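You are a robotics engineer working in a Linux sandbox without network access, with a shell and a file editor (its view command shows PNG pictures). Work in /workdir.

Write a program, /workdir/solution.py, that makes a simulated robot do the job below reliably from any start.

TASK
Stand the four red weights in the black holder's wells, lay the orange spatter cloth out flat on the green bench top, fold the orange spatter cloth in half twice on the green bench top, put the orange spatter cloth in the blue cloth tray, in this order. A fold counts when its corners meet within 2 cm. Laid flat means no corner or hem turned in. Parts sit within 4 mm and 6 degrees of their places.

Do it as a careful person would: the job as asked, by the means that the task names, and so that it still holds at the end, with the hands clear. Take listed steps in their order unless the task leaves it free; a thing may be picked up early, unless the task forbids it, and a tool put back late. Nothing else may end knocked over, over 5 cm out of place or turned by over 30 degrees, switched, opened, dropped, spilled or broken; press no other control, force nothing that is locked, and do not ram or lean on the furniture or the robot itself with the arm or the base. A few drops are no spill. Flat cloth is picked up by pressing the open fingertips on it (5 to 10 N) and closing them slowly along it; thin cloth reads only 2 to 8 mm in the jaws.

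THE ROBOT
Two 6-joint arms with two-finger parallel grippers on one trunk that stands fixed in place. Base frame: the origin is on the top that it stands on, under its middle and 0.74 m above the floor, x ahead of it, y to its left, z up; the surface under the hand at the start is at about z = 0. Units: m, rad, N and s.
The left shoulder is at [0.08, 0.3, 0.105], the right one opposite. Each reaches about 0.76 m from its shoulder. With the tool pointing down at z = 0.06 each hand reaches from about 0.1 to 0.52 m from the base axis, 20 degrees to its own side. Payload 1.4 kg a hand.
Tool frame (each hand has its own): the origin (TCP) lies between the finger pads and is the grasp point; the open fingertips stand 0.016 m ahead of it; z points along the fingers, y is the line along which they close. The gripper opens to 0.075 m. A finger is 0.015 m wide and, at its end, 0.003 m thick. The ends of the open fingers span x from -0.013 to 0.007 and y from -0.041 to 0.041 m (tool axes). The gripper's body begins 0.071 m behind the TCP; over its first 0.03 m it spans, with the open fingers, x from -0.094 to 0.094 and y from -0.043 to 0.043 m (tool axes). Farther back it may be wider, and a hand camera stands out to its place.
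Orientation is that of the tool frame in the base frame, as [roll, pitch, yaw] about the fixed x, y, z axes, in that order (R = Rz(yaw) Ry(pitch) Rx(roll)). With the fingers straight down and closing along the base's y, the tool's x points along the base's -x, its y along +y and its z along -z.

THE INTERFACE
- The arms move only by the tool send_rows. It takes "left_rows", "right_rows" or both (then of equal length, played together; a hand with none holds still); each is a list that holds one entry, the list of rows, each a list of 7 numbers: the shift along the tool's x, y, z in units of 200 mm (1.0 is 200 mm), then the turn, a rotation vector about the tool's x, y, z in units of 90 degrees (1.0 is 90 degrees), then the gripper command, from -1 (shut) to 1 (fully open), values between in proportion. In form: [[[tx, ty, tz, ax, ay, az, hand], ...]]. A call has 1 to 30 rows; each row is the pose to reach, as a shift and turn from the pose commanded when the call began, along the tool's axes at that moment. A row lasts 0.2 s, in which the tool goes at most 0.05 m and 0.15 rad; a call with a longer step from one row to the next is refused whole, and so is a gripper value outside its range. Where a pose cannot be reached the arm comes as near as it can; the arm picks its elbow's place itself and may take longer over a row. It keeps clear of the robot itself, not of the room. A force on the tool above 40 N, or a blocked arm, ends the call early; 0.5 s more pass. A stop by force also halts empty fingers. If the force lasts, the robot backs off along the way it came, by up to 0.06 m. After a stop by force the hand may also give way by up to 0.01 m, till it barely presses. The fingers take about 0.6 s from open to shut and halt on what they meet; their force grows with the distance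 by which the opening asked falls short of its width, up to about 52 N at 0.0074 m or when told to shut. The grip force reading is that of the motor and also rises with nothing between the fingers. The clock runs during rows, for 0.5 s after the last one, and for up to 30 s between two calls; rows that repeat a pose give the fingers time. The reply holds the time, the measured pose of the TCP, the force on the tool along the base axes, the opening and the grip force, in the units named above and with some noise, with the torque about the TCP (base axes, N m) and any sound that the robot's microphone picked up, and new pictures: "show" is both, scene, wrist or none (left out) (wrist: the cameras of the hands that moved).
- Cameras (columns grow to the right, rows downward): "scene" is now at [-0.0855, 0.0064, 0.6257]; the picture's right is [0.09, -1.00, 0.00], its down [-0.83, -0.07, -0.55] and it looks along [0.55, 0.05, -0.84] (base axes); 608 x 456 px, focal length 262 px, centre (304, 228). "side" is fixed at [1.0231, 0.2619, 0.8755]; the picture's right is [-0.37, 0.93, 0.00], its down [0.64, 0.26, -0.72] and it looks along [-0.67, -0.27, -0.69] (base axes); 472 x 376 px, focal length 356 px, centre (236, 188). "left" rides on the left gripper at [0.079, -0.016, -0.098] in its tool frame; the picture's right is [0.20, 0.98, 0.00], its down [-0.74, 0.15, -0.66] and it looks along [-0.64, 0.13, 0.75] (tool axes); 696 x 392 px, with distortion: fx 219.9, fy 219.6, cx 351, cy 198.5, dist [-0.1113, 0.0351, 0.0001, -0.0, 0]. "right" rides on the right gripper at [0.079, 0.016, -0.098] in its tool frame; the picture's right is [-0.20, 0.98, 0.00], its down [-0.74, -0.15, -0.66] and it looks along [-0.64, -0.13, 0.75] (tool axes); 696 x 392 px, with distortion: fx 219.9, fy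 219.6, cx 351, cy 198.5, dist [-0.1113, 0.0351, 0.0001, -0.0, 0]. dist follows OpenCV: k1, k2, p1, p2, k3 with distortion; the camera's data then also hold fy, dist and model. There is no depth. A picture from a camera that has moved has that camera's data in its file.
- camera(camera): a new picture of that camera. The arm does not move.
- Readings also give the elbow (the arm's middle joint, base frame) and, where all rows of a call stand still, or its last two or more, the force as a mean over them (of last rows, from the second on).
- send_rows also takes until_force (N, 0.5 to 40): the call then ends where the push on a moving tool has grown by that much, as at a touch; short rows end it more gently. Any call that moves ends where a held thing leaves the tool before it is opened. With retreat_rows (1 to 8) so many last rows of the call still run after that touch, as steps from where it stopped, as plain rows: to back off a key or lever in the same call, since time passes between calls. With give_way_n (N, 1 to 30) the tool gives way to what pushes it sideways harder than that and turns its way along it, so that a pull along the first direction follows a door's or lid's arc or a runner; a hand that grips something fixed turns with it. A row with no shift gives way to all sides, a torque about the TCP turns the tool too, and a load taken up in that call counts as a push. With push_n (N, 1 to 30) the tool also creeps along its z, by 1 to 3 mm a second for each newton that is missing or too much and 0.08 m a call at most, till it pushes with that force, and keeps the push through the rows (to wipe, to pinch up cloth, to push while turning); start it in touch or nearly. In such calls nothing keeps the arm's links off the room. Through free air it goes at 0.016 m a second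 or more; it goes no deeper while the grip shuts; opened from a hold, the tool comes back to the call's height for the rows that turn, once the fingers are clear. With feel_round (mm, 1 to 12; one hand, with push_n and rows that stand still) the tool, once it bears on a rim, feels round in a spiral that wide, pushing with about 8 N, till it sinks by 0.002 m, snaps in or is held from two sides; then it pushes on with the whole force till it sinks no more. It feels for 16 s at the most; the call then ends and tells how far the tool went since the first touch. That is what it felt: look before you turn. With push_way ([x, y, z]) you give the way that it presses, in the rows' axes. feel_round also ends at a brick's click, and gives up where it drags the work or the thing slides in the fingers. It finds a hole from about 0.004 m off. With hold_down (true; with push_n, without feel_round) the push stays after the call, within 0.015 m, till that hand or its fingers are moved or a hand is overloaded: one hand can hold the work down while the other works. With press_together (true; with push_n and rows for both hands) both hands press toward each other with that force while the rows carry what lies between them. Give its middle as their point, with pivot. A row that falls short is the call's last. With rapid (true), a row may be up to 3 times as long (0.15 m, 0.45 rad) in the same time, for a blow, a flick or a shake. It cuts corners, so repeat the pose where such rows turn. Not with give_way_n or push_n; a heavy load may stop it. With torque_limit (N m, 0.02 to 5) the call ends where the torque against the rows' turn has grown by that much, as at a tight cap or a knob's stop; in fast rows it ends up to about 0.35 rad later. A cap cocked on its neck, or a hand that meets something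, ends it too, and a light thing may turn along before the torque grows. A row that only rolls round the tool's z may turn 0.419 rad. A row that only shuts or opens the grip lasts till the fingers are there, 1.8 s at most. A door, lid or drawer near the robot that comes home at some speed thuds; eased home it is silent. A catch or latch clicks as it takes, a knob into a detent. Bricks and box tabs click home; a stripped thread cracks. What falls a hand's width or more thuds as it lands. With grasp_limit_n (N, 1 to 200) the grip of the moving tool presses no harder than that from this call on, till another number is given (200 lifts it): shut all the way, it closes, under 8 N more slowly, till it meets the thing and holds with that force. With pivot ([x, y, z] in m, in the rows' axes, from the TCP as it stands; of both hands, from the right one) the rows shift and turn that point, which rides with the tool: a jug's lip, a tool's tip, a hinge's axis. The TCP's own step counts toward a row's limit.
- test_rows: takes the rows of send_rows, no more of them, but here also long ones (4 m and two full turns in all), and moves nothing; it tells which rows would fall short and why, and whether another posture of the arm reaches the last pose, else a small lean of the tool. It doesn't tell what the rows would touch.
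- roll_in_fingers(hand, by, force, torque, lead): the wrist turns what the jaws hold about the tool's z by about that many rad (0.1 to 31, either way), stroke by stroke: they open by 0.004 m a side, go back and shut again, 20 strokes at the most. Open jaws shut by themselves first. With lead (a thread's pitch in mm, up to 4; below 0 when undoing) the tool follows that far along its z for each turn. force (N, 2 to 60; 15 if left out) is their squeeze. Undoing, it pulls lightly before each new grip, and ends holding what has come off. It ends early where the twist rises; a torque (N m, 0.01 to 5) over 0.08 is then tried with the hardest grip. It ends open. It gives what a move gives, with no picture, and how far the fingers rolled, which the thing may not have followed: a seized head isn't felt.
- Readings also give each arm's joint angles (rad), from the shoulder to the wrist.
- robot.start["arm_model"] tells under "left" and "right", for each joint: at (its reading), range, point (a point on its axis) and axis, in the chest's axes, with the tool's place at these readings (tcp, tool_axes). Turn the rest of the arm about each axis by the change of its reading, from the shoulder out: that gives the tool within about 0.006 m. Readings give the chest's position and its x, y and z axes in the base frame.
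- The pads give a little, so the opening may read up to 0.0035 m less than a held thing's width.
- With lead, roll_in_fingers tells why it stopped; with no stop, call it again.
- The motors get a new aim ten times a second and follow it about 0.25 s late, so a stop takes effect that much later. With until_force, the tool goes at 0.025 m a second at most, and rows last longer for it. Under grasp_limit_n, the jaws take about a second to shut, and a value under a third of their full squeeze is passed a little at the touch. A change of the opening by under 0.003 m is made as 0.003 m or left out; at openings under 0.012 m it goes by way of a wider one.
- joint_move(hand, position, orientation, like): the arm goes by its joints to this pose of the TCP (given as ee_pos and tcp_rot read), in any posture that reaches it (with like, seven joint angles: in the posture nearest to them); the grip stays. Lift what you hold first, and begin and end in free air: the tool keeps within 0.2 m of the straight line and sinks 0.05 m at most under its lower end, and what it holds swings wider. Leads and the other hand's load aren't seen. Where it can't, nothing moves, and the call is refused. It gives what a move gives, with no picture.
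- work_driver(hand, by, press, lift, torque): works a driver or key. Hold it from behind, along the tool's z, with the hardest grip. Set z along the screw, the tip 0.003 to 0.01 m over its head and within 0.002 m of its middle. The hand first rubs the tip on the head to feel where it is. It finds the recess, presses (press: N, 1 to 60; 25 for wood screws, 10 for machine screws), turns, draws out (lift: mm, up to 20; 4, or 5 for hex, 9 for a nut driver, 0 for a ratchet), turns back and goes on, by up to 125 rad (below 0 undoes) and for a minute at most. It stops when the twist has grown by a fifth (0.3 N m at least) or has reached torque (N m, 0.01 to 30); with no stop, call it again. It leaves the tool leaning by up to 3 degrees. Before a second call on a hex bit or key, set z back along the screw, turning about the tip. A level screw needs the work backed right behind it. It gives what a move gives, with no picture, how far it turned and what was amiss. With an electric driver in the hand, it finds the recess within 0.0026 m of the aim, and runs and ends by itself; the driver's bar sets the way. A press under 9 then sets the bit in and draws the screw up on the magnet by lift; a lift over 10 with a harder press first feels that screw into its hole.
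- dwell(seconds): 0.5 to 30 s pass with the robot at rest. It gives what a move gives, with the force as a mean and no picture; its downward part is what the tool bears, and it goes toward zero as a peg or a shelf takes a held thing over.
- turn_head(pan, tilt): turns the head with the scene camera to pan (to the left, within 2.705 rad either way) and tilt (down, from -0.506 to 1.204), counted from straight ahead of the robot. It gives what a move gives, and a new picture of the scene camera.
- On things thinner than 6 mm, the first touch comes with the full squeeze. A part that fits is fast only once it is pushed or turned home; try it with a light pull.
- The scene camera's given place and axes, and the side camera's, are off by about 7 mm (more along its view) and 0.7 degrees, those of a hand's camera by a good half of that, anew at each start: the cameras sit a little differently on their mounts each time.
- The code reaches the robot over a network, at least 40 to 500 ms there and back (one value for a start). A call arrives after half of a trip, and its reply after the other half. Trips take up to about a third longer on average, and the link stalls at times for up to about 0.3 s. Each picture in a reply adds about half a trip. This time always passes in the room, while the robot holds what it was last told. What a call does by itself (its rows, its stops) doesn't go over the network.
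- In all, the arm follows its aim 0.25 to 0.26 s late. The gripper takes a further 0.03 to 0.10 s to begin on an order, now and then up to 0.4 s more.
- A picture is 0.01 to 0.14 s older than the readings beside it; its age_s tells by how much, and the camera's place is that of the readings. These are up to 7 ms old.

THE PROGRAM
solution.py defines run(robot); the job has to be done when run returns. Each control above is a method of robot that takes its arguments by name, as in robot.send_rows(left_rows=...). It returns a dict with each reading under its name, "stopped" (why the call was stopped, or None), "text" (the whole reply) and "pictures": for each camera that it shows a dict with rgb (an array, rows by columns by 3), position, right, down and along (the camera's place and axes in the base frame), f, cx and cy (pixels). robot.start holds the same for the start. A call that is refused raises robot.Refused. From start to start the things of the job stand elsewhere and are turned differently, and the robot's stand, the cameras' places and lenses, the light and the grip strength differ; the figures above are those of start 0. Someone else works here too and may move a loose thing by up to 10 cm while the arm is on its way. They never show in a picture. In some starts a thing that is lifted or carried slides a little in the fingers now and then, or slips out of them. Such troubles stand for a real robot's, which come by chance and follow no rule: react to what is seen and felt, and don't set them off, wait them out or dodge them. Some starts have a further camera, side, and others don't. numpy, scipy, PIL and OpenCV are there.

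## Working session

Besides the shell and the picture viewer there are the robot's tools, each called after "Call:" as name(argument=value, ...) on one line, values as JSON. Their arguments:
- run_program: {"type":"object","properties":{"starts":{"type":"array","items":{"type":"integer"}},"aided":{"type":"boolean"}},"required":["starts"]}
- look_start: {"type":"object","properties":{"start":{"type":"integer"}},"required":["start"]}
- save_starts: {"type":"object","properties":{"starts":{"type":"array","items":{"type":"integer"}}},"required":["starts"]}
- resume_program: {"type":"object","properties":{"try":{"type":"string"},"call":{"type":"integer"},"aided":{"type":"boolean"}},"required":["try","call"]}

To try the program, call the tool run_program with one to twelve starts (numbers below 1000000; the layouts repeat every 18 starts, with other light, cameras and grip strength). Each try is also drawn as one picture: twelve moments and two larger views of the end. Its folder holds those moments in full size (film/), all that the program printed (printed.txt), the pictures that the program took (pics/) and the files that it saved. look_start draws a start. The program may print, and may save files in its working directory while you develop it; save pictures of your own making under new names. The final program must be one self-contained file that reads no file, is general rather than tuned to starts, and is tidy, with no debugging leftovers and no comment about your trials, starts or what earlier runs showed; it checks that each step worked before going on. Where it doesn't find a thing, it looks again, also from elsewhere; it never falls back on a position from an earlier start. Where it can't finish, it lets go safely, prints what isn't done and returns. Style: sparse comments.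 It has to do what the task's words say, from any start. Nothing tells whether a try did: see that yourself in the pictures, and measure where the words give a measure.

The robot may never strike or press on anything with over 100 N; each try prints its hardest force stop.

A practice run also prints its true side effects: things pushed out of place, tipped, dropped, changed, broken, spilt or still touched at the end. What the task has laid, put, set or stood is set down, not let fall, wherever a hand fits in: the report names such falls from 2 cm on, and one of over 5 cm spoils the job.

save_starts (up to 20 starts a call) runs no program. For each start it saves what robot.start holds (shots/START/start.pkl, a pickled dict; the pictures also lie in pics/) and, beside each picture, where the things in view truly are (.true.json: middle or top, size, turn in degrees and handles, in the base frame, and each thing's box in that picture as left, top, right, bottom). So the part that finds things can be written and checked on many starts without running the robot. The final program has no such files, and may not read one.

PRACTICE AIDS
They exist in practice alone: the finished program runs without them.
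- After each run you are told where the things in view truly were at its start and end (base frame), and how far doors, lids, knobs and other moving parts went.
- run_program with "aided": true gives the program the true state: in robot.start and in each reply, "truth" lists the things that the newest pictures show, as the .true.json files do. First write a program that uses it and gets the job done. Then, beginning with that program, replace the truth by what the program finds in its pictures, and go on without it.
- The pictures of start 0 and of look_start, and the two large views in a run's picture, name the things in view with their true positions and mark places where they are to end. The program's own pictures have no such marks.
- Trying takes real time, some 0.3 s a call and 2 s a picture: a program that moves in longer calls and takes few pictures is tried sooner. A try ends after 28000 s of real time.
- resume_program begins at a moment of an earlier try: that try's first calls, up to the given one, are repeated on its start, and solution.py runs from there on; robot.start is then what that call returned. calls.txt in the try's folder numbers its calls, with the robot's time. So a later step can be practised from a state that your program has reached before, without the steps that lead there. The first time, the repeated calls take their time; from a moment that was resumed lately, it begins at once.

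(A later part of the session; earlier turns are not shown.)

```bash
cd /workdir; cat src/4_weights.py
```

```text
# ---------------------------------------------------------------- weights

CARRY_HEIGHT = .031


class Weights:
    """Stands the weights in the wells, one at a time, guided by the hand's camera."""

    def __init__(self, rig, bench):
        self.rig, self.bench, self.arm = rig, bench, bench.holder_arm
        self.seated = set()
        self.foot = self.lean = None

    def stand_all(self):
        rig = self.rig
        for _ in range(18):
            rig.park(*rig.arms)
            found = self.find(self.bench.survey(), 20)
            wells = self.bench.wells
            self.seated = {k for k in self.seated if any(norm(xy - wells[k]) < .02 for xy in found)}
            if len(self.seated) == 4:
                return
            try:
                loose = self.loose(found) or self.search()
                if loose:
                    self.fetch(min(loose, key=lambda xy: norm(xy - self.bench.holder[:2])), found)
            except Stopped:
                rig.rise(self.arm)
        raise Unfinished('not all weights stand in the wells')

    def find(self, view, least):
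        found = []
        for blob in view.blobs('red', least):
            high, low = (np.median(view.on_level(blob, z), 0) for z in (.02, .01))
            if norm(low - self.bench.holder[:2]) < .6:
                found.append(high if self.on_holder(high) else low)
        return found

    def on_holder(self, xy):
        return outside(self.bench.holder, HOLDER.top[0], xy) < .008

    def loose(self, found):
        return [xy for xy in found if all(norm(xy - self.bench.wells[k]) > .02 for k in self.seated)]

    def search(self):
        arm = self.arm
        for heading in (-.5, 0., .5, 1.):
            heading *= -arm.side
            step = at(arm.base + .36 * towards(heading), .15), tool(heading, .3)
            loose = self.loose(self.find(self.rig.go(arm, *self.rig.route(arm, *step), look=True), 60))
            if loose:
                return loose
        return []

    def axes_at(self, xy):
        """The hand's axes, swivelled where its camera would meet the arm's base."""
        arm = self.arm
        options = [tool(arm.heading(xy) + swivel * arm.side, self.lean) for swivel in (0, -.5, .5, -1., 1., -1.4, 1.4)]
        inner = at(xy - .008 * unit(xy - arm.base), KNOB_HEIGHT)
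        return next((R for R in options if arm.has_room(inner, R)), options[0])

    def hand_at(self, xy, z, back=0.):
        R = self.axes_at(xy)
        return at(xy, z) - back * R[:, 2], R

    def holding_at(self, xy, z):
        R = self.axes_at(xy)
        return at(xy, z) - R @ self.foot, R

    def lean_for(self, xy):
        for self.lean in np.arange(.07, 1.9, .07):
            if all(self.arm.reaches(*self.hand_at(xy + .01 * unit(xy - self.arm.base), z)) for z in (.03, .09)):
                return
        raise Unfinished('a weight is out of reach')

    def fetch(self, xy, found):
        rig, arm = self.rig, self.arm
        for attempt in range(4):
            self.lean_for(xy)
            steps = rig.route(arm, *self.hand_at(xy, KNOB_HEIGHT, .055))
            view = rig.go(arm, *steps[-1 if attempt else 0:], Step(jaw=.052), look=True)
            near = self.loose(self.find(view, 120))
            if not near:
                return
            xy, aimed = min(near, key=lambda other: norm(other - xy)), xy
            if norm(xy - aimed) < .015:
                break
        else:
            return
        wells = self.bench.wells
        if self.on_holder(xy):
            if not self.check(view, norm(wells - xy).argmin()):
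                self.pull_out(xy)
            return
        foot = self.foot_in(view, xy)
        others = [other for other in found + near if norm(other - xy) > .03]
        rest = np.mean(self.loose(others) + [xy], 0)
        free = [k for k in set(range(4)) - self.seated if arm.reaches(*self.hand_at(wells[k], KNOB_HEIGHT + WELL_FLOOR))]
        if not self.grip(foot):
            return
        if free:
            k = max(free, key=lambda k: norm(wells[k] - rest))
            self.carry(wells[k], others)
            self.seat(k)
        else:
            self.set_aside()

    def pull_out(self, xy):
        """The knob of a weight that is wedged in a well leans to or from the arm."""
        for lean in .01, 0., -.01:
            if self.grip(at(xy + lean * unit(xy - self.arm.base), WELL_FLOOR + .004)):
                return self.set_aside()

    @staticmethod
    def foot_in(view, xy):
        """A standing weight's foot; its size in the picture tells how far the outstretched arm has sagged."""
        foot = fit_outlines(lambda x: [(view, disc_outline(x, view.place))], at(xy, .003), np.array([.008, .008, .004]),
                            (6, 4, 2), search=10)[0]
        return foot + (view.place - foot) * (np.clip(foot[2], -.001, .011) - foot[2]) / (view.place[2] - foot[2])

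    def grip(self, foot):
        rig, arm = self.rig, self.arm
        z = foot[2] + KNOB_HEIGHT
        aim, R = self.hand_at(foot[:2], z)
        for _ in range(2):
            rig.go(arm, Step(aim - .025 * R[:, 2], R), Step(aim, pace=.01), rest=2)
            miss = at(foot, z) - arm.pose[0]
            if norm(miss) < .0035:
                break
            aim = aim + miss
        rig.go(arm, Step(jaw=.02, rows=3), Step(jaw=0., rows=3))
        p, R = arm.pose
        self.foot = R.T @ (foot - p) * [1, 0, 1]
        if abs(arm.width - KNOB_WIDTH) > .005:
            self.release()
            return False
        return True

    def carry(self, goal, others):
        """Goes round the other things, low over the bench, and over them only if there is no way round."""
        arm, view = self.arm, self.bench.view
        start = arm.pose[0][:2]
        cloth = np.argwhere(view.masks['orange'][::3, ::3])[:, ::-1] * 3.
        things = np.vstack([view.on_level(cloth, .02), np.reshape(others, (-1, 2))])
        things = things[norm(things - start) < .5]
        wanted = min(.044, norm(things - start).min(initial=1.) - .002)
        inner = min(.18, norm(np.array([start, goal]) - arm.base).min() - .012)
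        grid = np.mgrid[-.2:.21:.02, -.2:.21:.02].reshape(2, -1).T + (start + goal) / 2
        paths = [[goal]] + [[via, goal] for via in grid[np.argsort(norm(grid - start) + norm(grid - goal))]]
        for path in paths:
            if all(gap_to_path(things, a, b) > wanted and gap_to_path(arm.base[None], a, b) > inner
                   and arm.reaches(*self.holding_at(b, CARRY_HEIGHT)) for a, b in zip([start] + path, path)):
                z = CARRY_HEIGHT
                break
        else:
            path, z = [goal], .062
        self.rig.go(arm, Step(arm.goal[0] + UP * (z - (arm.goal[0] + arm.goal[1] @ self.foot)[2]), pace=.015),
                    *(Step(*self.holding_at(xy, z), pace=.025) for xy in path))
        if arm.width < KNOB_WIDTH / 2:
            raise Stopped('the weight slipped out')

    def set_aside(self):
        rig, arm = self.rig, self.arm
        chart = Chart(self.bench.view)
        spots = np.array([arm.base + reach * towards(heading)
                          for reach in (.24, .3, .36, .42) for heading in np.arange(-1.1, 1.15, .1)])
        spot = spots[np.argmax(np.minimum(chart.room(chart['green'] > .5, spots), .06) - .05 * norm(spots - arm.pose[0][:2]))]
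        self.carry(spot, self.bench.wells[list(self.seated)])
        rig.go(arm, Step(*self.holding_at(spot, 0.), press=7., pace=.008), rest=3)
        self.release()

    def release(self):
        p, R = self.arm.goal
        return self.rig.go(self.arm, Step(press=0., rows=2), Step(jaw=.045, rows=4), Step(p + .015 * UP, pace=.01),
                           Step(p + .015 * UP - .03 * R[:, 2]), look=True)

    def holder_in(self, view):
        """The wells' floors as this picture shows them."""
        guess = np.r_[self.bench.holder, 0.]
        x, count = fit_outlines(lambda x: [(view, box_outline(HOLDER, x[:3], view.place, x[3]))], guess,
                                np.array([.004, .004, .015, .002]), (8, 4, 2))
        x = x if count[0] >= 12 else guess
        return np.c_[wells_of(x), np.full(4, x[3] + WELL_FLOOR)]

    def offset(self, view, k):
        """From the held weight's foot to the floor of its well."""
        well = self.holder_in(view)[k]
        p, R = view.hand
        foot, count = fit_outlines(lambda x: [(view, disc_outline(x, view.place))], p + R @ self.foot, .003, (5, 3, 2),
                                   search=16)
        if count[0] >= 10:
            self.foot = R.T @ (foot - p)
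        return well - (p + R @ self.foot)

    def seat(self, k):
        """Each correction comes down the same way again, so that the joints' friction repeats itself."""
        rig, arm = self.rig, self.arm
        depth, out = HOLDER.height - WELL_FLOOR, unit(self.bench.wells[k] - arm.base)
        aim, R = self.holding_at(self.bench.wells[k], HOLDER.height + .006)
        swing, lead = at(.006 * across(out), .02), at(.0013 * out + .0005 * arm.side * across(out), 0)
        looks = misses = 0
        while looks < 8 and misses < 3:
            view = rig.go(arm, Step(aim + swing, R, press=0.), Step(aim + .012 * UP, pace=.005), Step(aim, pace=.005),
                          rest=2, look=True)
            offset = self.offset(view, k) + lead
            aim = aim + offset + (depth + .005) * UP
            if norm(offset[:2]) > .0011 + .0002 * looks or offset[2] > -depth - .0015:
                looks += 1
                continue
            seated = arm.pose[0] + offset
            rig.go(arm, Step(arm.goal[0] + at(offset[:2] / 2, offset[2]), pace=.005), rest=2)
            pushed = arm.pose[0] - seated
            if pushed[2] < .4 * depth:
                self.check(self.release(), k)
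                return
            looks, misses = 0, misses + 1
            lead[:2] += np.clip(pushed[:2] / 3, -.0012, .0012)
            self.straighten()
        self.set_aside()

    def straighten(self):
        """A weight that has met a well's rim hangs tilted; pressing it on the holder's middle rights it."""
        arm = self.arm
        p, R = self.holding_at(self.bench.holder[:2], HOLDER.height)
        self.rig.go(arm, Step(at(arm.goal[0], p[2] + .018), pace=.01), Step(p + .018 * UP, R, pace=.02),
                    Step(p, pace=.006), Step(press=7., rows=2), Step(rows=2), Step(p + .02 * UP, press=0., pace=.01))

    def check(self, view, k):
        """An upright weight fills its well with red, but for the part that its knob hides."""
        well = self.holder_in(view)[k]
        xy, count = fit_outlines(lambda x: [(view, disc_outline(at(x, well[2]), view.place, sunk=True))],
                                 well[:2], .004, (5, 3))
        chart = Chart(view, well[2] + DISC_HEIGHT, .0005, xy - .03, xy + .03)
        red = chart.points(np.argwhere(chart['red'] > .5)[:, ::-1]) - xy
        if count[0] >= 12 and norm(xy - well[:2]) < .004 and .55 < len(red) * chart.cell ** 2 / (np.pi * DISC_RADIUS ** 2) < .96:
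            if norm(red.mean(0) - .005 * unit(view.place[:2] - xy)) < .003:
                self.seated.add(k)
        return k in self.seated
```

```bash
cd /workdir; cat src/2_vision_cloth.py src/5_hands.py
```

```text
class Patch:
    """The cloth's silhouette on one level, as far as a picture shows it."""

    def __init__(self, view, centre=(.35, 0.), half=(.45, .8), z=.002):
        self.chart = chart = Chart(view, z, .002, np.subtract(centre, half), np.add(centre, half))
        count, labels, stats, _ = cv2.connectedComponentsWithStats((chart['orange'] > .5).astype(np.uint8))
        areas = stats[:, cv2.CC_STAT_AREA] * (np.arange(count) > 0)
        self.mask = (areas >= max(.15 * areas.max(), 40))[labels].astype(np.uint8)
        self.points = chart.points(np.argwhere(self.mask)[:, ::-1])
        self.area = len(self.points) * chart.cell ** 2
        contours = cv2.findContours(self.mask, cv2.RETR_EXTERNAL, cv2.CHAIN_APPROX_NONE)[0]
        self.cells = np.vstack([np.zeros((0, 1, 2), int), *contours])[:, 0]
        self.rim = chart.points(self.cells)

    def inward(self, point, radius=.045):
        return unit(self.points[norm(self.points - point) < radius].mean(0) - point)

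    def tips(self):
        """The points that stick out, each with the share of cloth round it: a quarter at a right angle."""
        x, y = self.cells.T
        fills = []
        for size in (21, 41):
            disc = cv2.getStructuringElement(cv2.MORPH_ELLIPSE, (size, size)).astype(np.float32)
            fills.append(cv2.filter2D(self.mask.astype(np.float32), -1, disc / disc.sum())[y, x])
        fill, tips = np.mean(fills, 0), []
        for k in np.argsort(fill):
            if fill[k] < .42 and fill[k] <= fill[norm(self.rim - self.rim[k]) < .025].min() and all(
                    norm(self.rim[k] - tip) > .025 for tip, _ in tips):
                tips.append((self.rim[k], fill[k]))
        return tips


class Sheet:
    """The cloth as a quadrilateral with bowed hems; its depth runs along its yaw, its width across."""

    def __init__(self, view, patch):
        centre, size, angle = cv2.minAreaRect(patch.rim.astype(np.float32))
        quarters = round(angle / 90)
        box = square(np.array(centre), np.radians(angle - 90 * quarters), size[::-1] if quarters % 2 else size)
        x = fit_outlines(lambda x: [(view, cloth_outline(x[:8].reshape(4, 2), x[8:]))], np.r_[box.ravel(), np.zeros(4)],
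                         np.repeat([.01, .006], [8, 4]), (5, 3, 2))[0]
        self.corners, self.bows = corners, bows = x[:8].reshape(4, 2), x[8:]
        hems = np.roll(corners, -1, 0) - corners
        self.depths, self.widths = norm(hems[::2]), norm(hems[1::2])
        self.centre, self.yaw = corners.mean(0), bearing(hems[0] - hems[2] - across(hems[1] - hems[3]))
        outline = cloth_outline(corners, bows, np.linspace(0, 1, 100))[1][:, :2]
        gaps = norm(outline[:, None] - patch.rim)
        rounding = .008 * (norm(outline[:, None] - corners).min(1) < .02)
        self.flaw = max(gaps.min(0).max(), (gaps.min(1) - rounding).max(), np.abs(bows).max())

    def measures(self, depth, width, flaw):
        return (self.flaw < flaw and depth[0] < self.depths.min() and self.depths.max() < depth[1]
                and width[0] < self.widths.min() and self.widths.max() < width[1])

    def turned_in(self, view, k):
        """How much is missing of a corner's right angle, in a hand's picture."""
        corner = self.corners[k]
        rim = (Patch(view, corner, (.09, .09)).rim - corner) @ np.linalg.inv(unit(corner - self.corners[[k - 1, k - 3]]))
        if not len(rim):
            return np.inf
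        rim = rim[norm(rim - rim[rim.sum(1).argmax()]) < .045]
        return (rim.max(0).sum() - rim.sum(1).max()) / np.sqrt(2)

    def drift(self, view, boxes):
        """How far the fingertips truly lie from where they are reckoned to be, by their hand's picture."""
        outlines = [cloth_outline(self.corners, self.bows)] + [box_outline(box, pose, view.place) for box, pose in boxes]
        x, counts = fit_outlines(lambda x: [(view.corrected(x), outline) for outline in outlines], np.zeros(6),
                                 np.repeat([.015, .012], 3), (20, 10, 6))
        seen, tip = view.corrected(x), view.hand[0] + TIP * view.hand[1][:, 2]
        drift = (seen.place + view.axes @ (tip - view.place) @ seen.axes - tip)[:2]
        if counts[0] < 20 or norm(drift) > .035:
            raise Stopped('the cloth is not where it was')
        return drift


# ---------------------------------------------------------------- handling cloth

class Hands:
    """Pinching, carrying and letting go of cloth. A grip's facing is 1 if the cloth lies ahead of the hand, else -1."""

    def __init__(self, rig):
        self.rig = rig
        self.facing, self.roll, self.lean = {}, {}, {}

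    @staticmethod
    def holds(arm):
        return arm.jaw == 0 and arm.width > .0002

    @staticmethod
    def toe(R):
        """The lowest point of the fingers' ends, from the TCP."""
        return R @ [.001 - .006 * np.clip(R[2, 0] / .08, -1, 1), 0., TIP]

    def touching(self, point, R, height=0.):
        return at(point, height) - self.toe(R)

    def can_touch(self, arm, point, R):
        clear = min(norm(point), norm(point - arm.base)) > .155 and norm(point - self.rig.other(arm).base) > .19
        return clear and all(arm.reaches(self.touching(point, R, height), R) for height in (0., .04))

    def stance(self, arm, point, inward, slack=.6):
        """Cost, axes and facing of a hand with both fingertips on the bench, closing across the inward direction."""
        options = []
        for facing, off in itertools.product((1, -1), np.arange(-slack, slack + .01, .15)):
            heading = bearing(inward * facing) + off
            outward = np.cos(heading - arm.heading(point))
            if outward > -.4:
                options += [(abs(off) + .6 * abs(lean) + .1 * (1 - outward), heading, lean * np.sign(outward), facing)
                            for lean in np.arange(-.4, .75, .1)]
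        for cost, heading, lean, facing in sorted(options):
            if self.can_touch(arm, point, tool(heading, lean)):
                return cost, tool(heading, lean), facing
        return np.inf, None, 0

    def upright(self, arm, point, heading):
        """The least leaning axes with which the fingertips touch a point."""
        for lean in sorted(np.arange(-.6, .75, .1), key=abs):
            if self.can_touch(arm, point, tool(heading, lean)):
                return tool(heading, lean)
        raise Stopped('out of reach')

    @staticmethod
    def nearest_axes(arm, p, roll):
        """The tool's axes at p with the least lean and about this roll."""
        leans = np.arange(-.6, 1.9, .07)
        leans = leans[np.argsort(np.abs(leans - max(0., 3 * p[2] - .35) - .01))]
        for wanted in (roll, np.copysign(1.1, roll)):
            for lean in leans:
                R = tool(arm.heading(p), lean, wanted)
                if arm.reaches(p, R):
                    return R
        return tool(arm.heading(p), np.clip(3 * p[2] + .5, 0, 1.4), np.clip(roll, -1.4, 1.4))

    def hover(self, grips, height=.05):
        """Brings the open hands over their grips, each a point and the tool's axes; gives their pictures."""
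        self.rig.move({arm: self.rig.route(arm, self.touching(point, R, height), R)[:-1]
                       + [Step(self.touching(point, R, height), R, OPEN)] for arm, (point, R) in grips.items()}, look=True)
        return self.rig.views

    def come_in(self, arm, point, R, height):
        """Brings one open hand over a point from its own side; gives its picture."""
        above = self.touching(point, R, height)
        return self.rig.go(arm, *self.rig.route(arm, above + [0, .1 * arm.side, .01], R), Step(above, jaw=OPEN), look=True)

    def press_on(self, grips, jaw, press, tries):
        """Sets the fingertips down, and again where the joints' friction has left them off their aim."""
        aims, waiting = dict(grips), list(grips)
        for attempt in range(tries):
            self.rig.move({arm: [Step(jaw=jaw), Step(self.touching(*aims[arm], .014), aims[arm][1], press=0., pace=.012),
                                 Step(self.touching(*aims[arm]), pace=.007), Step(press=2.)] for arm in waiting})
            for arm in list(waiting):
                p, R = arm.pose
                miss = grips[arm][0] - (p + self.toe(R))[:2]
                if abs(miss @ R[:2, 1]) < .0045 / tries and norm(miss) < .012 / tries or attempt == tries - 1:
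                    waiting.remove(arm)
                else:
                    aims[arm] = aims[arm][0] + miss, aims[arm][1]
            if not waiting:
                break
        self.rig.move({arm: [Step(press=press, rows=2)] for arm in grips})
        return aims

    def pinch(self, grips, jaw=.042, press=10., tries=2, least=.0003):
        """Gathers a ridge of cloth between the pressed fingertips; too thin a ridge is smoothed out again."""
        rig = self.rig
        aims = self.press_on(grips, jaw, press, tries)
        for force in (40., 45.):
            try:
                rig.grip(grips, [0., 0.], force)
            except Stopped:
                rig.move({arm: [Step(self.touching(*aim), aim[1], 0., press), Step(rows=3)] for arm, aim in aims.items()})
        if min(arm.width for arm in grips) < least:
            rig.grip(grips, [jaw / 2, jaw], 200.)
        rig.move({arm: [Step(press=0.), Step(self.touching(*aim, .025), pace=.012)] for arm, aim in aims.items()}, rest=0)
        for arm, (point, R) in grips.items():
            self.roll[arm] = wrap(bearing(-R[:, 0]) - arm.heading(point))
        self.confirm(grips)

    def confirm(self, arms):
        if not all(self.holds(arm) for arm in arms):
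            raise Stopped('the cloth is not in the fingers')

    def carry(self, *legs, pace=.035, rest=0, rapid=False):
        """Each leg gives each arm a place, and the bearing in which the cloth leaves its fingers there, or None."""
        plans = {arm: [] for arm in legs[0]}
        for goals in legs:
            starts = {arm: (steps[-1].p if steps else arm.goal[0], self.roll[arm]) for arm, steps in plans.items()}
            shares = np.linspace(0, 1, 2 + int(max(norm(goals[arm][0] - starts[arm][0]) for arm in goals) / .07))[1:]
            for arm, (goal, body) in goals.items():
                start, roll = starts[arm]
                if body is not None:
                    self.roll[arm] = np.clip(wrap(body + (self.facing[arm] < 0) * np.pi - arm.heading(goal)), -1.6, 1.6)
                path = [(start + share * (goal - start), roll + share * (self.roll[arm] - roll)) for share in shares]
                plans[arm] += [Step(p, self.nearest_axes(arm, p, roll), press=0., pace=pace) for p, roll in path]
        self.rig.move(plans, rest=rest, rapid=rapid)
        self.confirm(plans)

    def carry_both(self, path, y, span, behind=0., **options):
        """Takes two corners abreast along a path of x and z."""
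        self.carry(*({arm: (np.array([x, y + arm.side * span / 2, z]), -arm.side * (np.pi / 2 + behind))
                      for arm in self.rig.arms} for x, z in path), **options)

    def stretch(self, x, y, z):
        """Draws the hands apart until the cloth holds them back; gives their distance."""
        left, right = self.rig.arms
        span = np.clip(norm(left.pose[0] - right.pose[0]) - .03, .2, .48)
        self.carry_both([(x, z)], y, span)
        while span < .58:
            span += .03
            self.carry_both([(x, z)], y, span, pace=.012, rest=1)
            if span - norm(left.pose[0] - right.pose[0]) > .017:
                break
        return norm(left.pose[0] - right.pose[0])

    def abreast(self, centre, yaw, span, tilt, pace=.03):
        """Steps for two hands that hold a fold across the yaw, with their fingers tilted towards it."""
        steps, line = {}, -across(towards(yaw))
        changes = sorted(itertools.product(np.arange(-.8, .85, .1), np.arange(-.5, .55, .1)),
                         key=lambda change: abs(change[0]) + 1.5 * abs(change[1]))
        for arm in self.rig.arms:
            p, facing = np.array(centre) - at(arm.side * span / 2 * line, 0), self.facing[arm]
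            options = [turn(at(line, 0) * (tilt + more)) @ tool(bearing(line * arm.side * facing), (self.lean[arm] + lean) * facing)
                       for more, lean in changes]
            steps[arm] = Step(p, next((R for R in options if arm.reaches(p, R)), options[0]), press=0., pace=pace)
        return steps

    def together(self, *steps, rest=0):
        self.rig.move({arm: [step[arm] for step in steps] for arm in self.rig.arms}, rest=rest)
        self.confirm(self.rig.arms)

    def let_go(self, *arms):
        self.rig.move({arm: [Step(jaw=.055, rows=4), Step(arm.goal[0] + .06 * UP - .02 * arm.goal[1][:, 2])] for arm in arms},
                      rest=0)

    def slide(self, strokes, jaw=0.):
        """strokes: for each arm, the points and headings through which its fingertips drag the cloth along the bench."""
        plans = {}
        for arm, stroke in strokes.items():
            poses = [(point, self.upright(arm, point, heading)) for point, heading in stroke]
            plans[arm] = self.rig.route(arm, self.touching(*poses[0], .04), poses[0][1]) + [
                Step(jaw=jaw, rows=2), Step(self.touching(*poses[0]), pace=.01), Step(press=5., rows=2),
                *(Step(self.touching(*pose), pose[1], pace=.012) for pose in poses[1:]),
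                Step(rows=2), Step(press=0.), Step(self.touching(*poses[-1], .04), pace=.02), Step(jaw=max(jaw, .02))]
        self.rig.move(plans, rest=0)
```

```bash
cd /workdir; cat src/6_cloth.py src/7_main.py
```

```text
# ---------------------------------------------------------------- the cloth

HALF = CLOTH_SIDE / 2
WHOLE_RANGE = CLOTH_SIDE - .016, CLOTH_SIDE + .018
FOLDED_RANGE, PACKET_RANGE = (HALF - .035, HALF + .012), (HALF - .04, HALF + .025)


class Cloth:
    """Spreads, folds and stows the cloth; a picture after each step decides what comes next."""

    def __init__(self, rig, bench):
        self.rig, self.bench, self.hands = rig, bench, Hands(rig)
        self.folds = 0
        self.hem_tries = self.shifts = self.turned_corners = 0
        self.missed, self.closed_sides = [], []

    def put_away(self):
        for _ in range(24):
            self.rig.park(*self.rig.arms)
            view, patch = self.find()
            sheet = Sheet(view, patch)
            if self.folds == 2 and self.is_stowed(patch, sheet):
                return
            try:
                self.advance(patch, sheet)
            except Stopped:
                self.set_down()
        raise Unfinished('the cloth does not lie folded twice in the tray')

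    def find(self):
        for heading in (None, 1., 1.9):
            if heading:
                self.rig.park(*self.rig.arms, heading=heading)
            view = self.bench.survey()
            for arm in self.rig.arms:
                arm.obstacles = self.bench.obstacles
            patch = Patch(view)
            if patch.area > .004:
                return view, patch
        raise Unfinished('the cloth is not to be seen on the bench')

    def is_stowed(self, patch, sheet):
        return outside(self.bench.tray, TRAY.top[0], patch.rim).max() < .004 and sheet.measures(PACKET_RANGE, PACKET_RANGE, .02)

    def advance(self, patch, sheet):
        if sheet.measures(WHOLE_RANGE, WHOLE_RANGE, .016):
            self.folds = 0
            if not self.shift(sheet, self.place, 0., .02):
                grips = self.inspect(sheet)
                if grips:
                    self.fold_once(sheet, grips)
                else:
                    self.spread(patch)
        elif self.folds and sheet.measures(FOLDED_RANGE, WHOLE_RANGE, .018):
            self.folds = 1
            stance = self.straddle(sheet.centre, sheet.yaw)
            if stance[0] > .13 or not self.shift(sheet, *self.strip_place(), .005):
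                self.fold_again(sheet, *stance[1:])
        elif self.folds == 2 and sheet.measures(FOLDED_RANGE, FOLDED_RANGE, .022):
            if not self.line_up(sheet):
                self.stow(sheet)
        elif self.overhangs(patch) and self.shifts < 2:
            self.shifts += 1
            self.draw_back(patch)
        else:
            self.folds = self.shifts = 0
            self.spread(patch)

    def set_down(self):
        """After a mishap, lays what is still held back on the bench."""
        rig, hands = self.rig, self.hands
        held = [arm for arm in rig.arms if hands.holds(arm)]
        aloft = any(arm.pose[0][2] > .07 or arm.pose[0][0] > self.bench.edge for arm in held)
        keeper = max(held, key=lambda arm: -abs(arm.base[1] - self.place[1])) if aloft else None
        others = [arm for arm in rig.arms if arm is not keeper]
        rig.rise(*others)
        if keeper:
            rig.park(*others)
            hands.roll[keeper] = np.clip(-keeper.q[5] * keeper.axes[5] @ keeper.tcp_axes[:, 2], -1.6, 1.6)
            try:
                hands.carry({keeper: (at(self.place + [.08, 0], .42), None)},
                            {keeper: (np.array([.24, self.place[1] + .04 * keeper.side, .035]), None)}, pace=.03)
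                hands.let_go(keeper)
            except Stopped:
                rig.rise(keeper)
        rig.park(*rig.arms)

    @property
    def place(self):
        """Where the middle of the flat cloth belongs."""
        return np.array([self.bench.edge - HALF - .025, np.clip(0., *self.bench.lane(HALF + .035))])

    def shift(self, sheet, centre, yaw, tolerance):
        """Slides the cloth to a place by its leading hem, unless it is there or will not come nearer."""
        size = sheet.depths.mean(), sheet.widths.mean()
        off = norm(square(sheet.centre, sheet.yaw, size) - square(centre, yaw, size)).max()
        tight = self.bench.room(square(sheet.centre, sheet.yaw, size)) < 0 or sheet.corners[:, 0].max() > self.bench.edge - .004
        if off < tolerance * (1 if tight else 2) or self.shifts >= 2:
            self.shifts = 0
            return False
        self.shifts += 1
        self.slide(sheet.centre, sheet.yaw, size[0], centre, yaw)
        return True

    def slide(self, centre, yaw, depth, goal, goal_yaw):
        ahead = (depth / 2 - .05) * (1 if goal[0] > centre[0] + .01 else -1)
        self.hands.slide({arm: [(middle + ahead * towards(angle) + arm.side * .11 * across(towards(angle)), 0.)
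                                for middle, angle in ((centre, yaw), (goal, goal_yaw))] for arm in self.rig.arms})

    # -------- spreading

    def spread(self, patch):
        """Two neighbouring corners come by way of two opposite ones: the lowest point of a hanging cloth is a corner."""
        hands, (x, y) = self.hands, self.place
        hem = self.hem_corners(patch) if self.hem_tries < 3 else None
        self.hem_tries = self.hem_tries + 1 if hem else 0
        if hem:
            self.take(hem, .024)
        else:
            arm = self.take_tip(patch)
            for _ in range(3):
                self.take_far_end(arm)
                span = hands.stretch(x, y, .34)
                if span > 1.16 * CLOTH_SIDE:
                    break
                hands.let_go(arm)
                self.rig.park(arm)
                arm = self.rig.other(arm)
            else:
                raise Stopped('opposite corners were not found')
            self.take_apex(span - .01)
        span = hands.stretch(x - .02, y, .42)
        if not .78 * CLOTH_SIDE < span < 1.07 * CLOTH_SIDE:
            raise Stopped('these are not neighbouring corners')
        self.lay_out(span - .005)

    def tip_cost(self, arm, tip, inward):
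        point = tip + .025 * inward
        fingers = point + np.outer([-.03, 0, .03], across(inward))
        walls = min(outside(self.bench.holder, HOLDER.top[0], fingers).min(),
                    np.abs(outside(self.bench.tray, TRAY.top[0] - .006, fingers)).min(), self.bench.edge - point[0])
        return (self.hands.stance(arm, point, inward)[0] + 3 * (walls < .004)
                + 2 * self.misses_at(tip))

    def misses_at(self, tip):
        return sum(norm(tip - other) < .03 for other in self.missed)

    def hem_corners(self, patch):
        """The far corners of a cloth that lies nearly open, or else its near ones."""
        options = []
        for ahead in (1, -1) if patch.area > .55 * CLOTH_SIDE ** 2 else ():
            tips = {arm: patch.rim[np.argmax(patch.rim @ [ahead, arm.side])] for arm in self.rig.arms}
            tips = {arm: (tip, patch.inward(tip)) for arm, tip in tips.items()}
            span = norm(np.subtract(*(tip for tip, _ in tips.values())))
            if -.025 < span - CLOTH_SIDE < .03:
                options.append((20 * abs(span - CLOTH_SIDE) - ahead + sum(self.tip_cost(arm, *tips[arm]) for arm in tips), tips))
        cost, tips = min(options, key=lambda option: option[0], default=(np.inf, None))
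        return tips if cost < 3.5 else None

    def take_tip(self, patch):
        middle = patch.points.mean(0)
        tips = sorted(((fill - 2 * norm(tip - middle), tip, patch.inward(tip)) for tip, fill in patch.tips()),
                      key=lambda option: option[0])[:5] + [(1., middle, towards(0.))]
        options = [(rank + .15 * self.tip_cost(arm, tip, inward) + .08 * (arm is self.bench.holder_arm), arm, tip, inward)
                   for rank, tip, inward in tips for arm in self.rig.arms]
        _, arm, tip, inward = min(options, key=lambda option: option[0])
        self.take({arm: (tip, inward)})
        return arm

    def take(self, tips, depth=.035, jaw=.042):
        """Pinches just inside each tip, as the hand's own picture shows it."""
        hands, grips = self.hands, {}
        depth += .008 * min(2, max(self.misses_at(tip) for tip, _ in tips.values()))
        for arm, (tip, inward) in tips.items():
            self.missed.append(tip)
            grips[arm] = self.grip_at(arm, tip, inward, depth)
        for arm, view in hands.hover(grips).items():
            tip, inward = tips[arm]
            patch = Patch(view, tip, (.11, .11))
            if not len(patch.points) or norm(patch.points - grips[arm][0]).min() > .02:
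                raise Stopped('the cloth is not where it was')
            near = [(norm(other - tip), other) for other, _ in patch.tips() if patch.inward(other) @ inward > .5]
            gap, other = min(near, key=lambda option: option[0], default=(1., None))
            if gap < .03:
                grips[arm] = self.grip_at(arm, other, patch.inward(other), depth, grips[arm][1])
        hands.pinch(grips, jaw)
        del self.missed[-len(tips):]

    def grip_at(self, arm, tip, inward, depth, axes=None):
        point = tip + depth * inward
        if axes is not None:
            return point, axes
        _, axes, self.hands.facing[arm] = self.hands.stance(arm, point, inward)
        if axes is None:
            raise Stopped('out of reach')
        return point, axes

    def take_second(self, arm, within, reach, **options):
        """While the other hand holds on, takes the point of the outline that reaches farthest."""
        rig = self.rig
        for _ in range(3):
            patch = Patch(rig.look())
            rim = patch.rim[within(patch.rim)]
            if not len(rim):
                break
            tip = rim[np.argmax(reach(rim))]
            try:
                return self.take({arm: (tip, patch.inward(tip))}, **options)
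            except Stopped:
                self.hands.confirm([rig.other(arm)])
                rig.rise(arm)
                rig.park(arm)
        raise Stopped('no second corner could be taken')

    def take_far_end(self, arm):
        """Lets the cloth hang from one hand and draws it out along the bench; the other hand takes its end."""
        hands, edge, y = self.hands, self.bench.edge, self.place[1]
        back = .04 * (arm is self.bench.tray_arm)
        top, end = np.array([edge - .17 - back, y - .1 * arm.side, .52]), np.array([edge - .08 - back, y + .42 * arm.side, .18])
        hands.carry({arm: (at(.7 * arm.goal[0] + .3 * top, .22), None)}, {arm: (top, None)}, rest=1)
        hands.carry({arm: (end, -arm.side * np.pi / 2)}, rest=1)
        self.take_second(self.rig.other(arm), lambda rim: (end[1] - rim[:, 1]) * arm.side > .15, lambda rim: norm(rim - end[:2]))

    def take_apex(self, span):
        """Lays the doubled triangle down; one hand lets go and takes the upper corner at its apex."""
        hands, (x, y) = self.hands, self.place
        arm = min(self.rig.arms, key=lambda arm: abs(arm.base[1] - y + .03))
        hands.carry_both([(x + .15, .3), (.25, .1)], y - .02 * arm.side, span, pace=.03)
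        hands.carry({arm: (np.array([.23, y + .09 * arm.side, .04]), None)})
        hands.let_go(arm)
        self.rig.park(arm)
        self.take_second(arm, lambda rim: np.abs(rim[:, 1] - y) < .2, lambda rim: rim[:, 0], depth=.028, jaw=.036)

    def lay_out(self, span):
        """Swings the lower hem in and lays the cloth away from it, so that the held corners drop over the bench's edge."""
        hands, edge, y = self.hands, self.bench.edge, self.place[1]
        x = max(edge - .335, .24)
        swing = [(x + .08, .435), (x + .04, .44), (x, .44), (x, .41), (x + .02, .37)]
        for attempt in range(3):
            down = np.linspace((x + .05, .33), (edge - .01, .08), 11), np.linspace((edge, .065), (edge + .07 - .02 * attempt, .035), 4)
            hands.carry_both([(x + .12, .435)], y, span, .7, pace=.025, rest=4)
            hands.carry_both(np.vstack([swing, *down]), y, span, .7, pace=.06, rapid=True, rest=1)
            patch = Patch(self.rig.look(), (edge - .25, y), (.24, .35))
            if patch.area > .25 * CLOTH_SIDE ** 2:
                hem = self.near_hem(patch, y)
                if hem.max() < edge - .285 or attempt and np.median(hem) < edge - .265 and patch.area > .5 * CLOTH_SIDE ** 2:
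                    return hands.let_go(*self.rig.arms)
        raise Stopped('the cloth has not opened')

    @staticmethod
    def near_hem(patch, y):
        return np.array([patch.points[np.abs(patch.points[:, 1] - y - aside) < .004, 0].min(initial=1.)
                         for aside in np.linspace(-.12, .12, 13)])

    def overhangs(self, patch):
        at_edge = patch.rim[patch.rim[:, 0] > self.bench.edge - .008, 1]
        return patch.area > .4 * CLOTH_SIDE ** 2 and len(at_edge) > 0 and np.ptp(at_edge) > .2

    def draw_back(self, patch):
        y = np.percentile(patch.points[:, 1], [3, 97]).mean()
        self.slide(np.array([np.percentile(self.near_hem(patch, y), 70) + HALF, y]), 0., CLOTH_SIDE, self.place, 0.)

    # -------- folding: lifted by its middle line, the cloth hangs with its corners together

    def inspect(self, sheet):
        """Looks at the corners from over the middle of each side; gives the grips there, if none is turned in."""
        hands, grips, turned = self.hands, {}, []
        for arm in self.rig.arms:
            hands.facing[arm], hands.lean[arm] = 1, 0.
            point = self.side_middle(arm, sheet)
            grips[arm] = point, hands.upright(arm, point, sheet.yaw - arm.side * np.pi / 2)
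        for arm, view in hands.hover(grips).items():
            sheet.drift(view, self.bench.boxes)
            turned += [sheet.turned_in(view, k) for k in ((2, 3) if arm.side > 0 else (0, 1))]
        if max(turned) < .009 + .002 * self.turned_corners:
            return grips
        self.turned_corners += 1
        return None

    def fold_once(self, sheet, grips):
        hands = self.hands
        centre, yaw = self.strip_place()
        hands.pinch(grips, .04, tries=3)
        left, right = (grips[arm][0] for arm in self.rig.arms)
        span, middle = norm(left - right) + .01, (left + right) / 2
        hands.together(hands.abreast(at(middle + [.02, 0], .12), sheet.yaw, span, 0., .02),
                       hands.abreast(at(middle + [.05, 0], .27), 0., span, .3))
        self.lay_fold(span, centre + [0, middle[1] - sheet.centre[1]], yaw)
        self.folds = 1

    @staticmethod
    def side_middle(arm, sheet):
        right, left = sheet.corners[:2].mean(0), sheet.corners[2:].mean(0)
        middle, bow = (left, sheet.bows[2]) if arm.side > 0 else (right, sheet.bows[0])
        return middle + arm.side * (.018 - bow) * unit(right - left) + [.002, 0]

    def straddle(self, centre, yaw):
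        """Two hands one behind the other on a strip: the room between the arms, the far arm and its lean."""
        best = 0., None, None
        for far in self.rig.arms:
            near, out = self.rig.other(far), (HALF / 2 - .018) * towards(yaw)
            lean = next((lean for lean in np.arange(0, .55, .1) if self.hands.can_touch(far, centre + out, tool(yaw, lean))), None)
            if lean is not None and self.hands.can_touch(near, centre - out, tool(yaw, .6)):
                a, b = (arm.links(arm.solve(self.hands.touching(point, R, .015), R)[0])[0] for arm, point, R
                        in ((far, centre + out, tool(yaw, lean)), (near, centre - out, tool(yaw, .6))))
                room = min(norm(a[3:] - b[2]).min(), norm(b[3:] - a[2]).min(), .18) - .02 * lean
                best = max(best, (room, far, lean), key=lambda option: option[0])
        return best

    def strip_place(self):
        """A place for the strip from which both hands can take it for the second fold."""
        best, y = (-1., np.array([.335, self.place[1]]), 0.), self.place[1]
        options = itertools.product((0., .08, -.08, .16, -.16), (.335, .36, .385), (0., .015, -.015, .03, -.03))
        for yaw, x, aside in sorted(options, key=lambda option: 2 * abs(option[0]) + 3 * option[1] + 2 * abs(option[2])):
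            centre = np.array([x, y + aside])
            outline = cloth_outline(square(centre, yaw, (HALF, CLOTH_SIDE)))[1][:, :2]
            squeeze = max(0., .012 - self.bench.room(outline))
            if .15 - 2 * squeeze > best[0]:
                score = min(self.straddle(centre, yaw)[0], .15) - 2 * squeeze - .03 * abs(yaw)
                best = max(best, (score, centre, yaw), key=lambda option: option[0])
            if best[0] > .147:
                break
        return best[1:]

    def fold_again(self, sheet, far, lean):
        rig, hands = self.rig, self.hands
        if far is None:
            self.folds = 0
            raise Stopped('the strip is out of reach')
        near, ahead = rig.other(far), towards(sheet.yaw)
        hands.facing, hands.lean = {far: -1, near: 1}, {far: -lean, near: .6}
        points = {far: sheet.corners[[1, 2]].mean(0) + (sheet.bows[1] - .02) * ahead,
                  near: sheet.corners[[0, 3]].mean(0) - (sheet.bows[3] - .014) * ahead}
        view = hands.come_in(near, points[near], tool(sheet.yaw, .3), .07)
        grips = {near: (points[near] - sheet.drift(view, self.bench.boxes), tool(sheet.yaw, .6))}
        rig.go(near, *rig.route(near, at(near.base + [.28, 0], .14), tool(0., .2)), rest=0)
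        view = hands.come_in(far, points[far] - .09 * ahead, tool(sheet.yaw, lean), .067)
        grips[far] = points[far] - sheet.drift(view, self.bench.boxes), tool(sheet.yaw, lean)
        rig.go(far, Step(hands.touching(*grips[far], .03)), rest=0)
        hands.come_in(near, *grips[near], .035)
        hands.pinch(grips, OPEN, tries=3)
        span, middle = norm(grips[far][0] - grips[near][0]) + .008, (grips[far][0] + grips[near][0]) / 2
        centre = np.array([self.bench.edge - .14, np.clip(.05 * far.side, *self.bench.lane(HALF / 2 + .03))])
        yaw, steps = sheet.yaw - far.side * np.pi / 2, []
        for share, onward, z in ((.08, 0., .1), (.35, 0., .245), (.55, .55, .26), (.75, .75, .26), (1., 1., .26)):
            hands.lean[far] = -lean + onward * (lean + .1)
            steps.append(hands.abreast(at(middle + onward * (centre - middle), z), yaw * (1 - share), span, .45 * share, .025))
        hands.together(*steps)
        self.lay_fold(span, centre, 0.)
        self.folds, self.closed_sides = 2, [np.pi, near.side * np.pi / 2]

    def lay_fold(self, span, centre, yaw):
        """Draws the hanging halves in over the bench's edge, which keeps their hems from turning under."""
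        hands, edge, ahead = self.hands, self.bench.edge, towards(yaw)
        end = centre - .09 * ahead
        y = end[1] + .3 * ahead[1]
        hands.together(*(hands.abreast([edge + x, y, z], 0., span, tilt)
                         for x, z, tilt in ((-.075, .27, .5), (.035, .25, .7), (.04, .13, .7))), rest=2)
        hands.together(hands.abreast([edge - .025, y, .05], 0., span, .7, .02),
                       hands.abreast([edge - .115, .7 * y + .3 * end[1], .035], .4 * yaw, span, .6, .02),
                       hands.abreast(at(end + .03 * ahead, .025), yaw, span, .5, .02),
                       hands.abreast(at(end, .02), yaw, span, .5, .01), rest=1)
        self.rig.move({arm: [Step(jaw=arm.width * 2.5 + .01), Step(arm.goal[0] + at(-.03 * ahead, .008), pace=.008),
                             Step(arm.goal[0] + at(-.03 * ahead, .05))] for arm in self.rig.arms}, rest=0)

    # -------- into the tray

    @property
    def way_in(self):
        return nearest_side(self.bench.tray[2], self.bench.tray_arm.side * np.pi / 2)

    def leading_side(self, sheet):
        """The bearing of the closed side that is to go first; open hems would be tucked under."""
        self.closed_sides = [nearest_side(sheet.yaw, side) for side in self.closed_sides]
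        return min(self.closed_sides, key=lambda side: abs(wrap(side - self.way_in)))

    def line_up(self, sheet):
        """Turns and slides the packet till it faces the tray squarely, unless it does."""
        arm, way = self.bench.tray_arm, towards(self.way_in)
        angle = wrap(self.way_in - self.leading_side(sheet))
        goal = self.bench.tray[:2] - .3 * way
        goal[0] = np.clip(goal[0], .29, self.bench.edge - .15)
        if abs(angle) < .2 and abs((goal - sheet.centre) @ across(way)) < .05 or self.shifts >= 3:
            self.shifts = 0
            return False
        self.shifts += 1
        heading = arm.heading((sheet.centre + goal) / 2) - angle / 2
        self.hands.slide({arm: [(sheet.centre + share * (goal - sheet.centre), heading + share * angle)
                                for share in np.linspace(0, 1, 5)]}, OPEN)
        self.closed_sides = [side + angle for side in self.closed_sides]
        return True

    def stow(self, sheet):
        """Pinches all layers near the leading side, trails the packet over the rim and smooths the ridge out again."""
        rig, hands, bench, arm = self.rig, self.hands, self.bench, self.bench.tray_arm

        def step(point, way, height, pace=.02):
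            R = hands.upright(arm, point, bearing(way) - arm.side * np.pi / 2)
            return Step(hands.touching(point, R, height), R, press=0., pace=pace)

        lead = towards(self.leading_side(sheet))
        point = sheet.centre + (np.sort((sheet.corners - sheet.centre) @ lead)[2:].mean() - .062) * lead
        R = step(point, lead, 0.).R
        view = hands.hover({arm: (point, R)}, .06)[arm]
        point = point - sheet.drift(view, bench.boxes)
        hands.pinch({arm: (point, R)}, OPEN, least=.006)
        bench.survey()
        way, tray = towards(self.way_in), bench.tray[:2]
        rig.go(arm, step(point + .02 * lead, lead, .035, .01), step(tray - .21 * way, way, .062), step(tray - .03 * way, way, .06),
               step(tray + .04 * way, way, .04), step(tray + .03 * way, way, .005, .008), Step(press=7., rows=2))
        hands.confirm([arm])
        rig.go(arm, Step(arm.goal[0] + at(.018 * way, 0), jaw=OPEN, rows=8), Step(press=0.), Step(arm.goal[0] + at(.018 * way, .06), pace=.015))


def run(robot):
    rig = Rig(robot)
    bench = Bench(rig)
    cloth = Cloth(rig, bench)
    left_to_do = ['stand the weights in the wells', 'spread the cloth, fold it twice and put it in the tray']
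    try:
        bench.calibrate()
        weights = Weights(rig, bench)
        weights.stand_all()
        left_to_do.pop(0)
        cloth.put_away()
        left_to_do = ['stand the weights in the wells again']
        weights.stand_all()
        print('Done.')
    except (Unfinished, Stopped) as problem:
        print(f'Stopped: {problem}. Not done: {"; ".join(left_to_do)}.')
        try:
            cloth.set_down()
        except Stopped as problem:
            print(f'The hands could not be parked: {problem}.')
```

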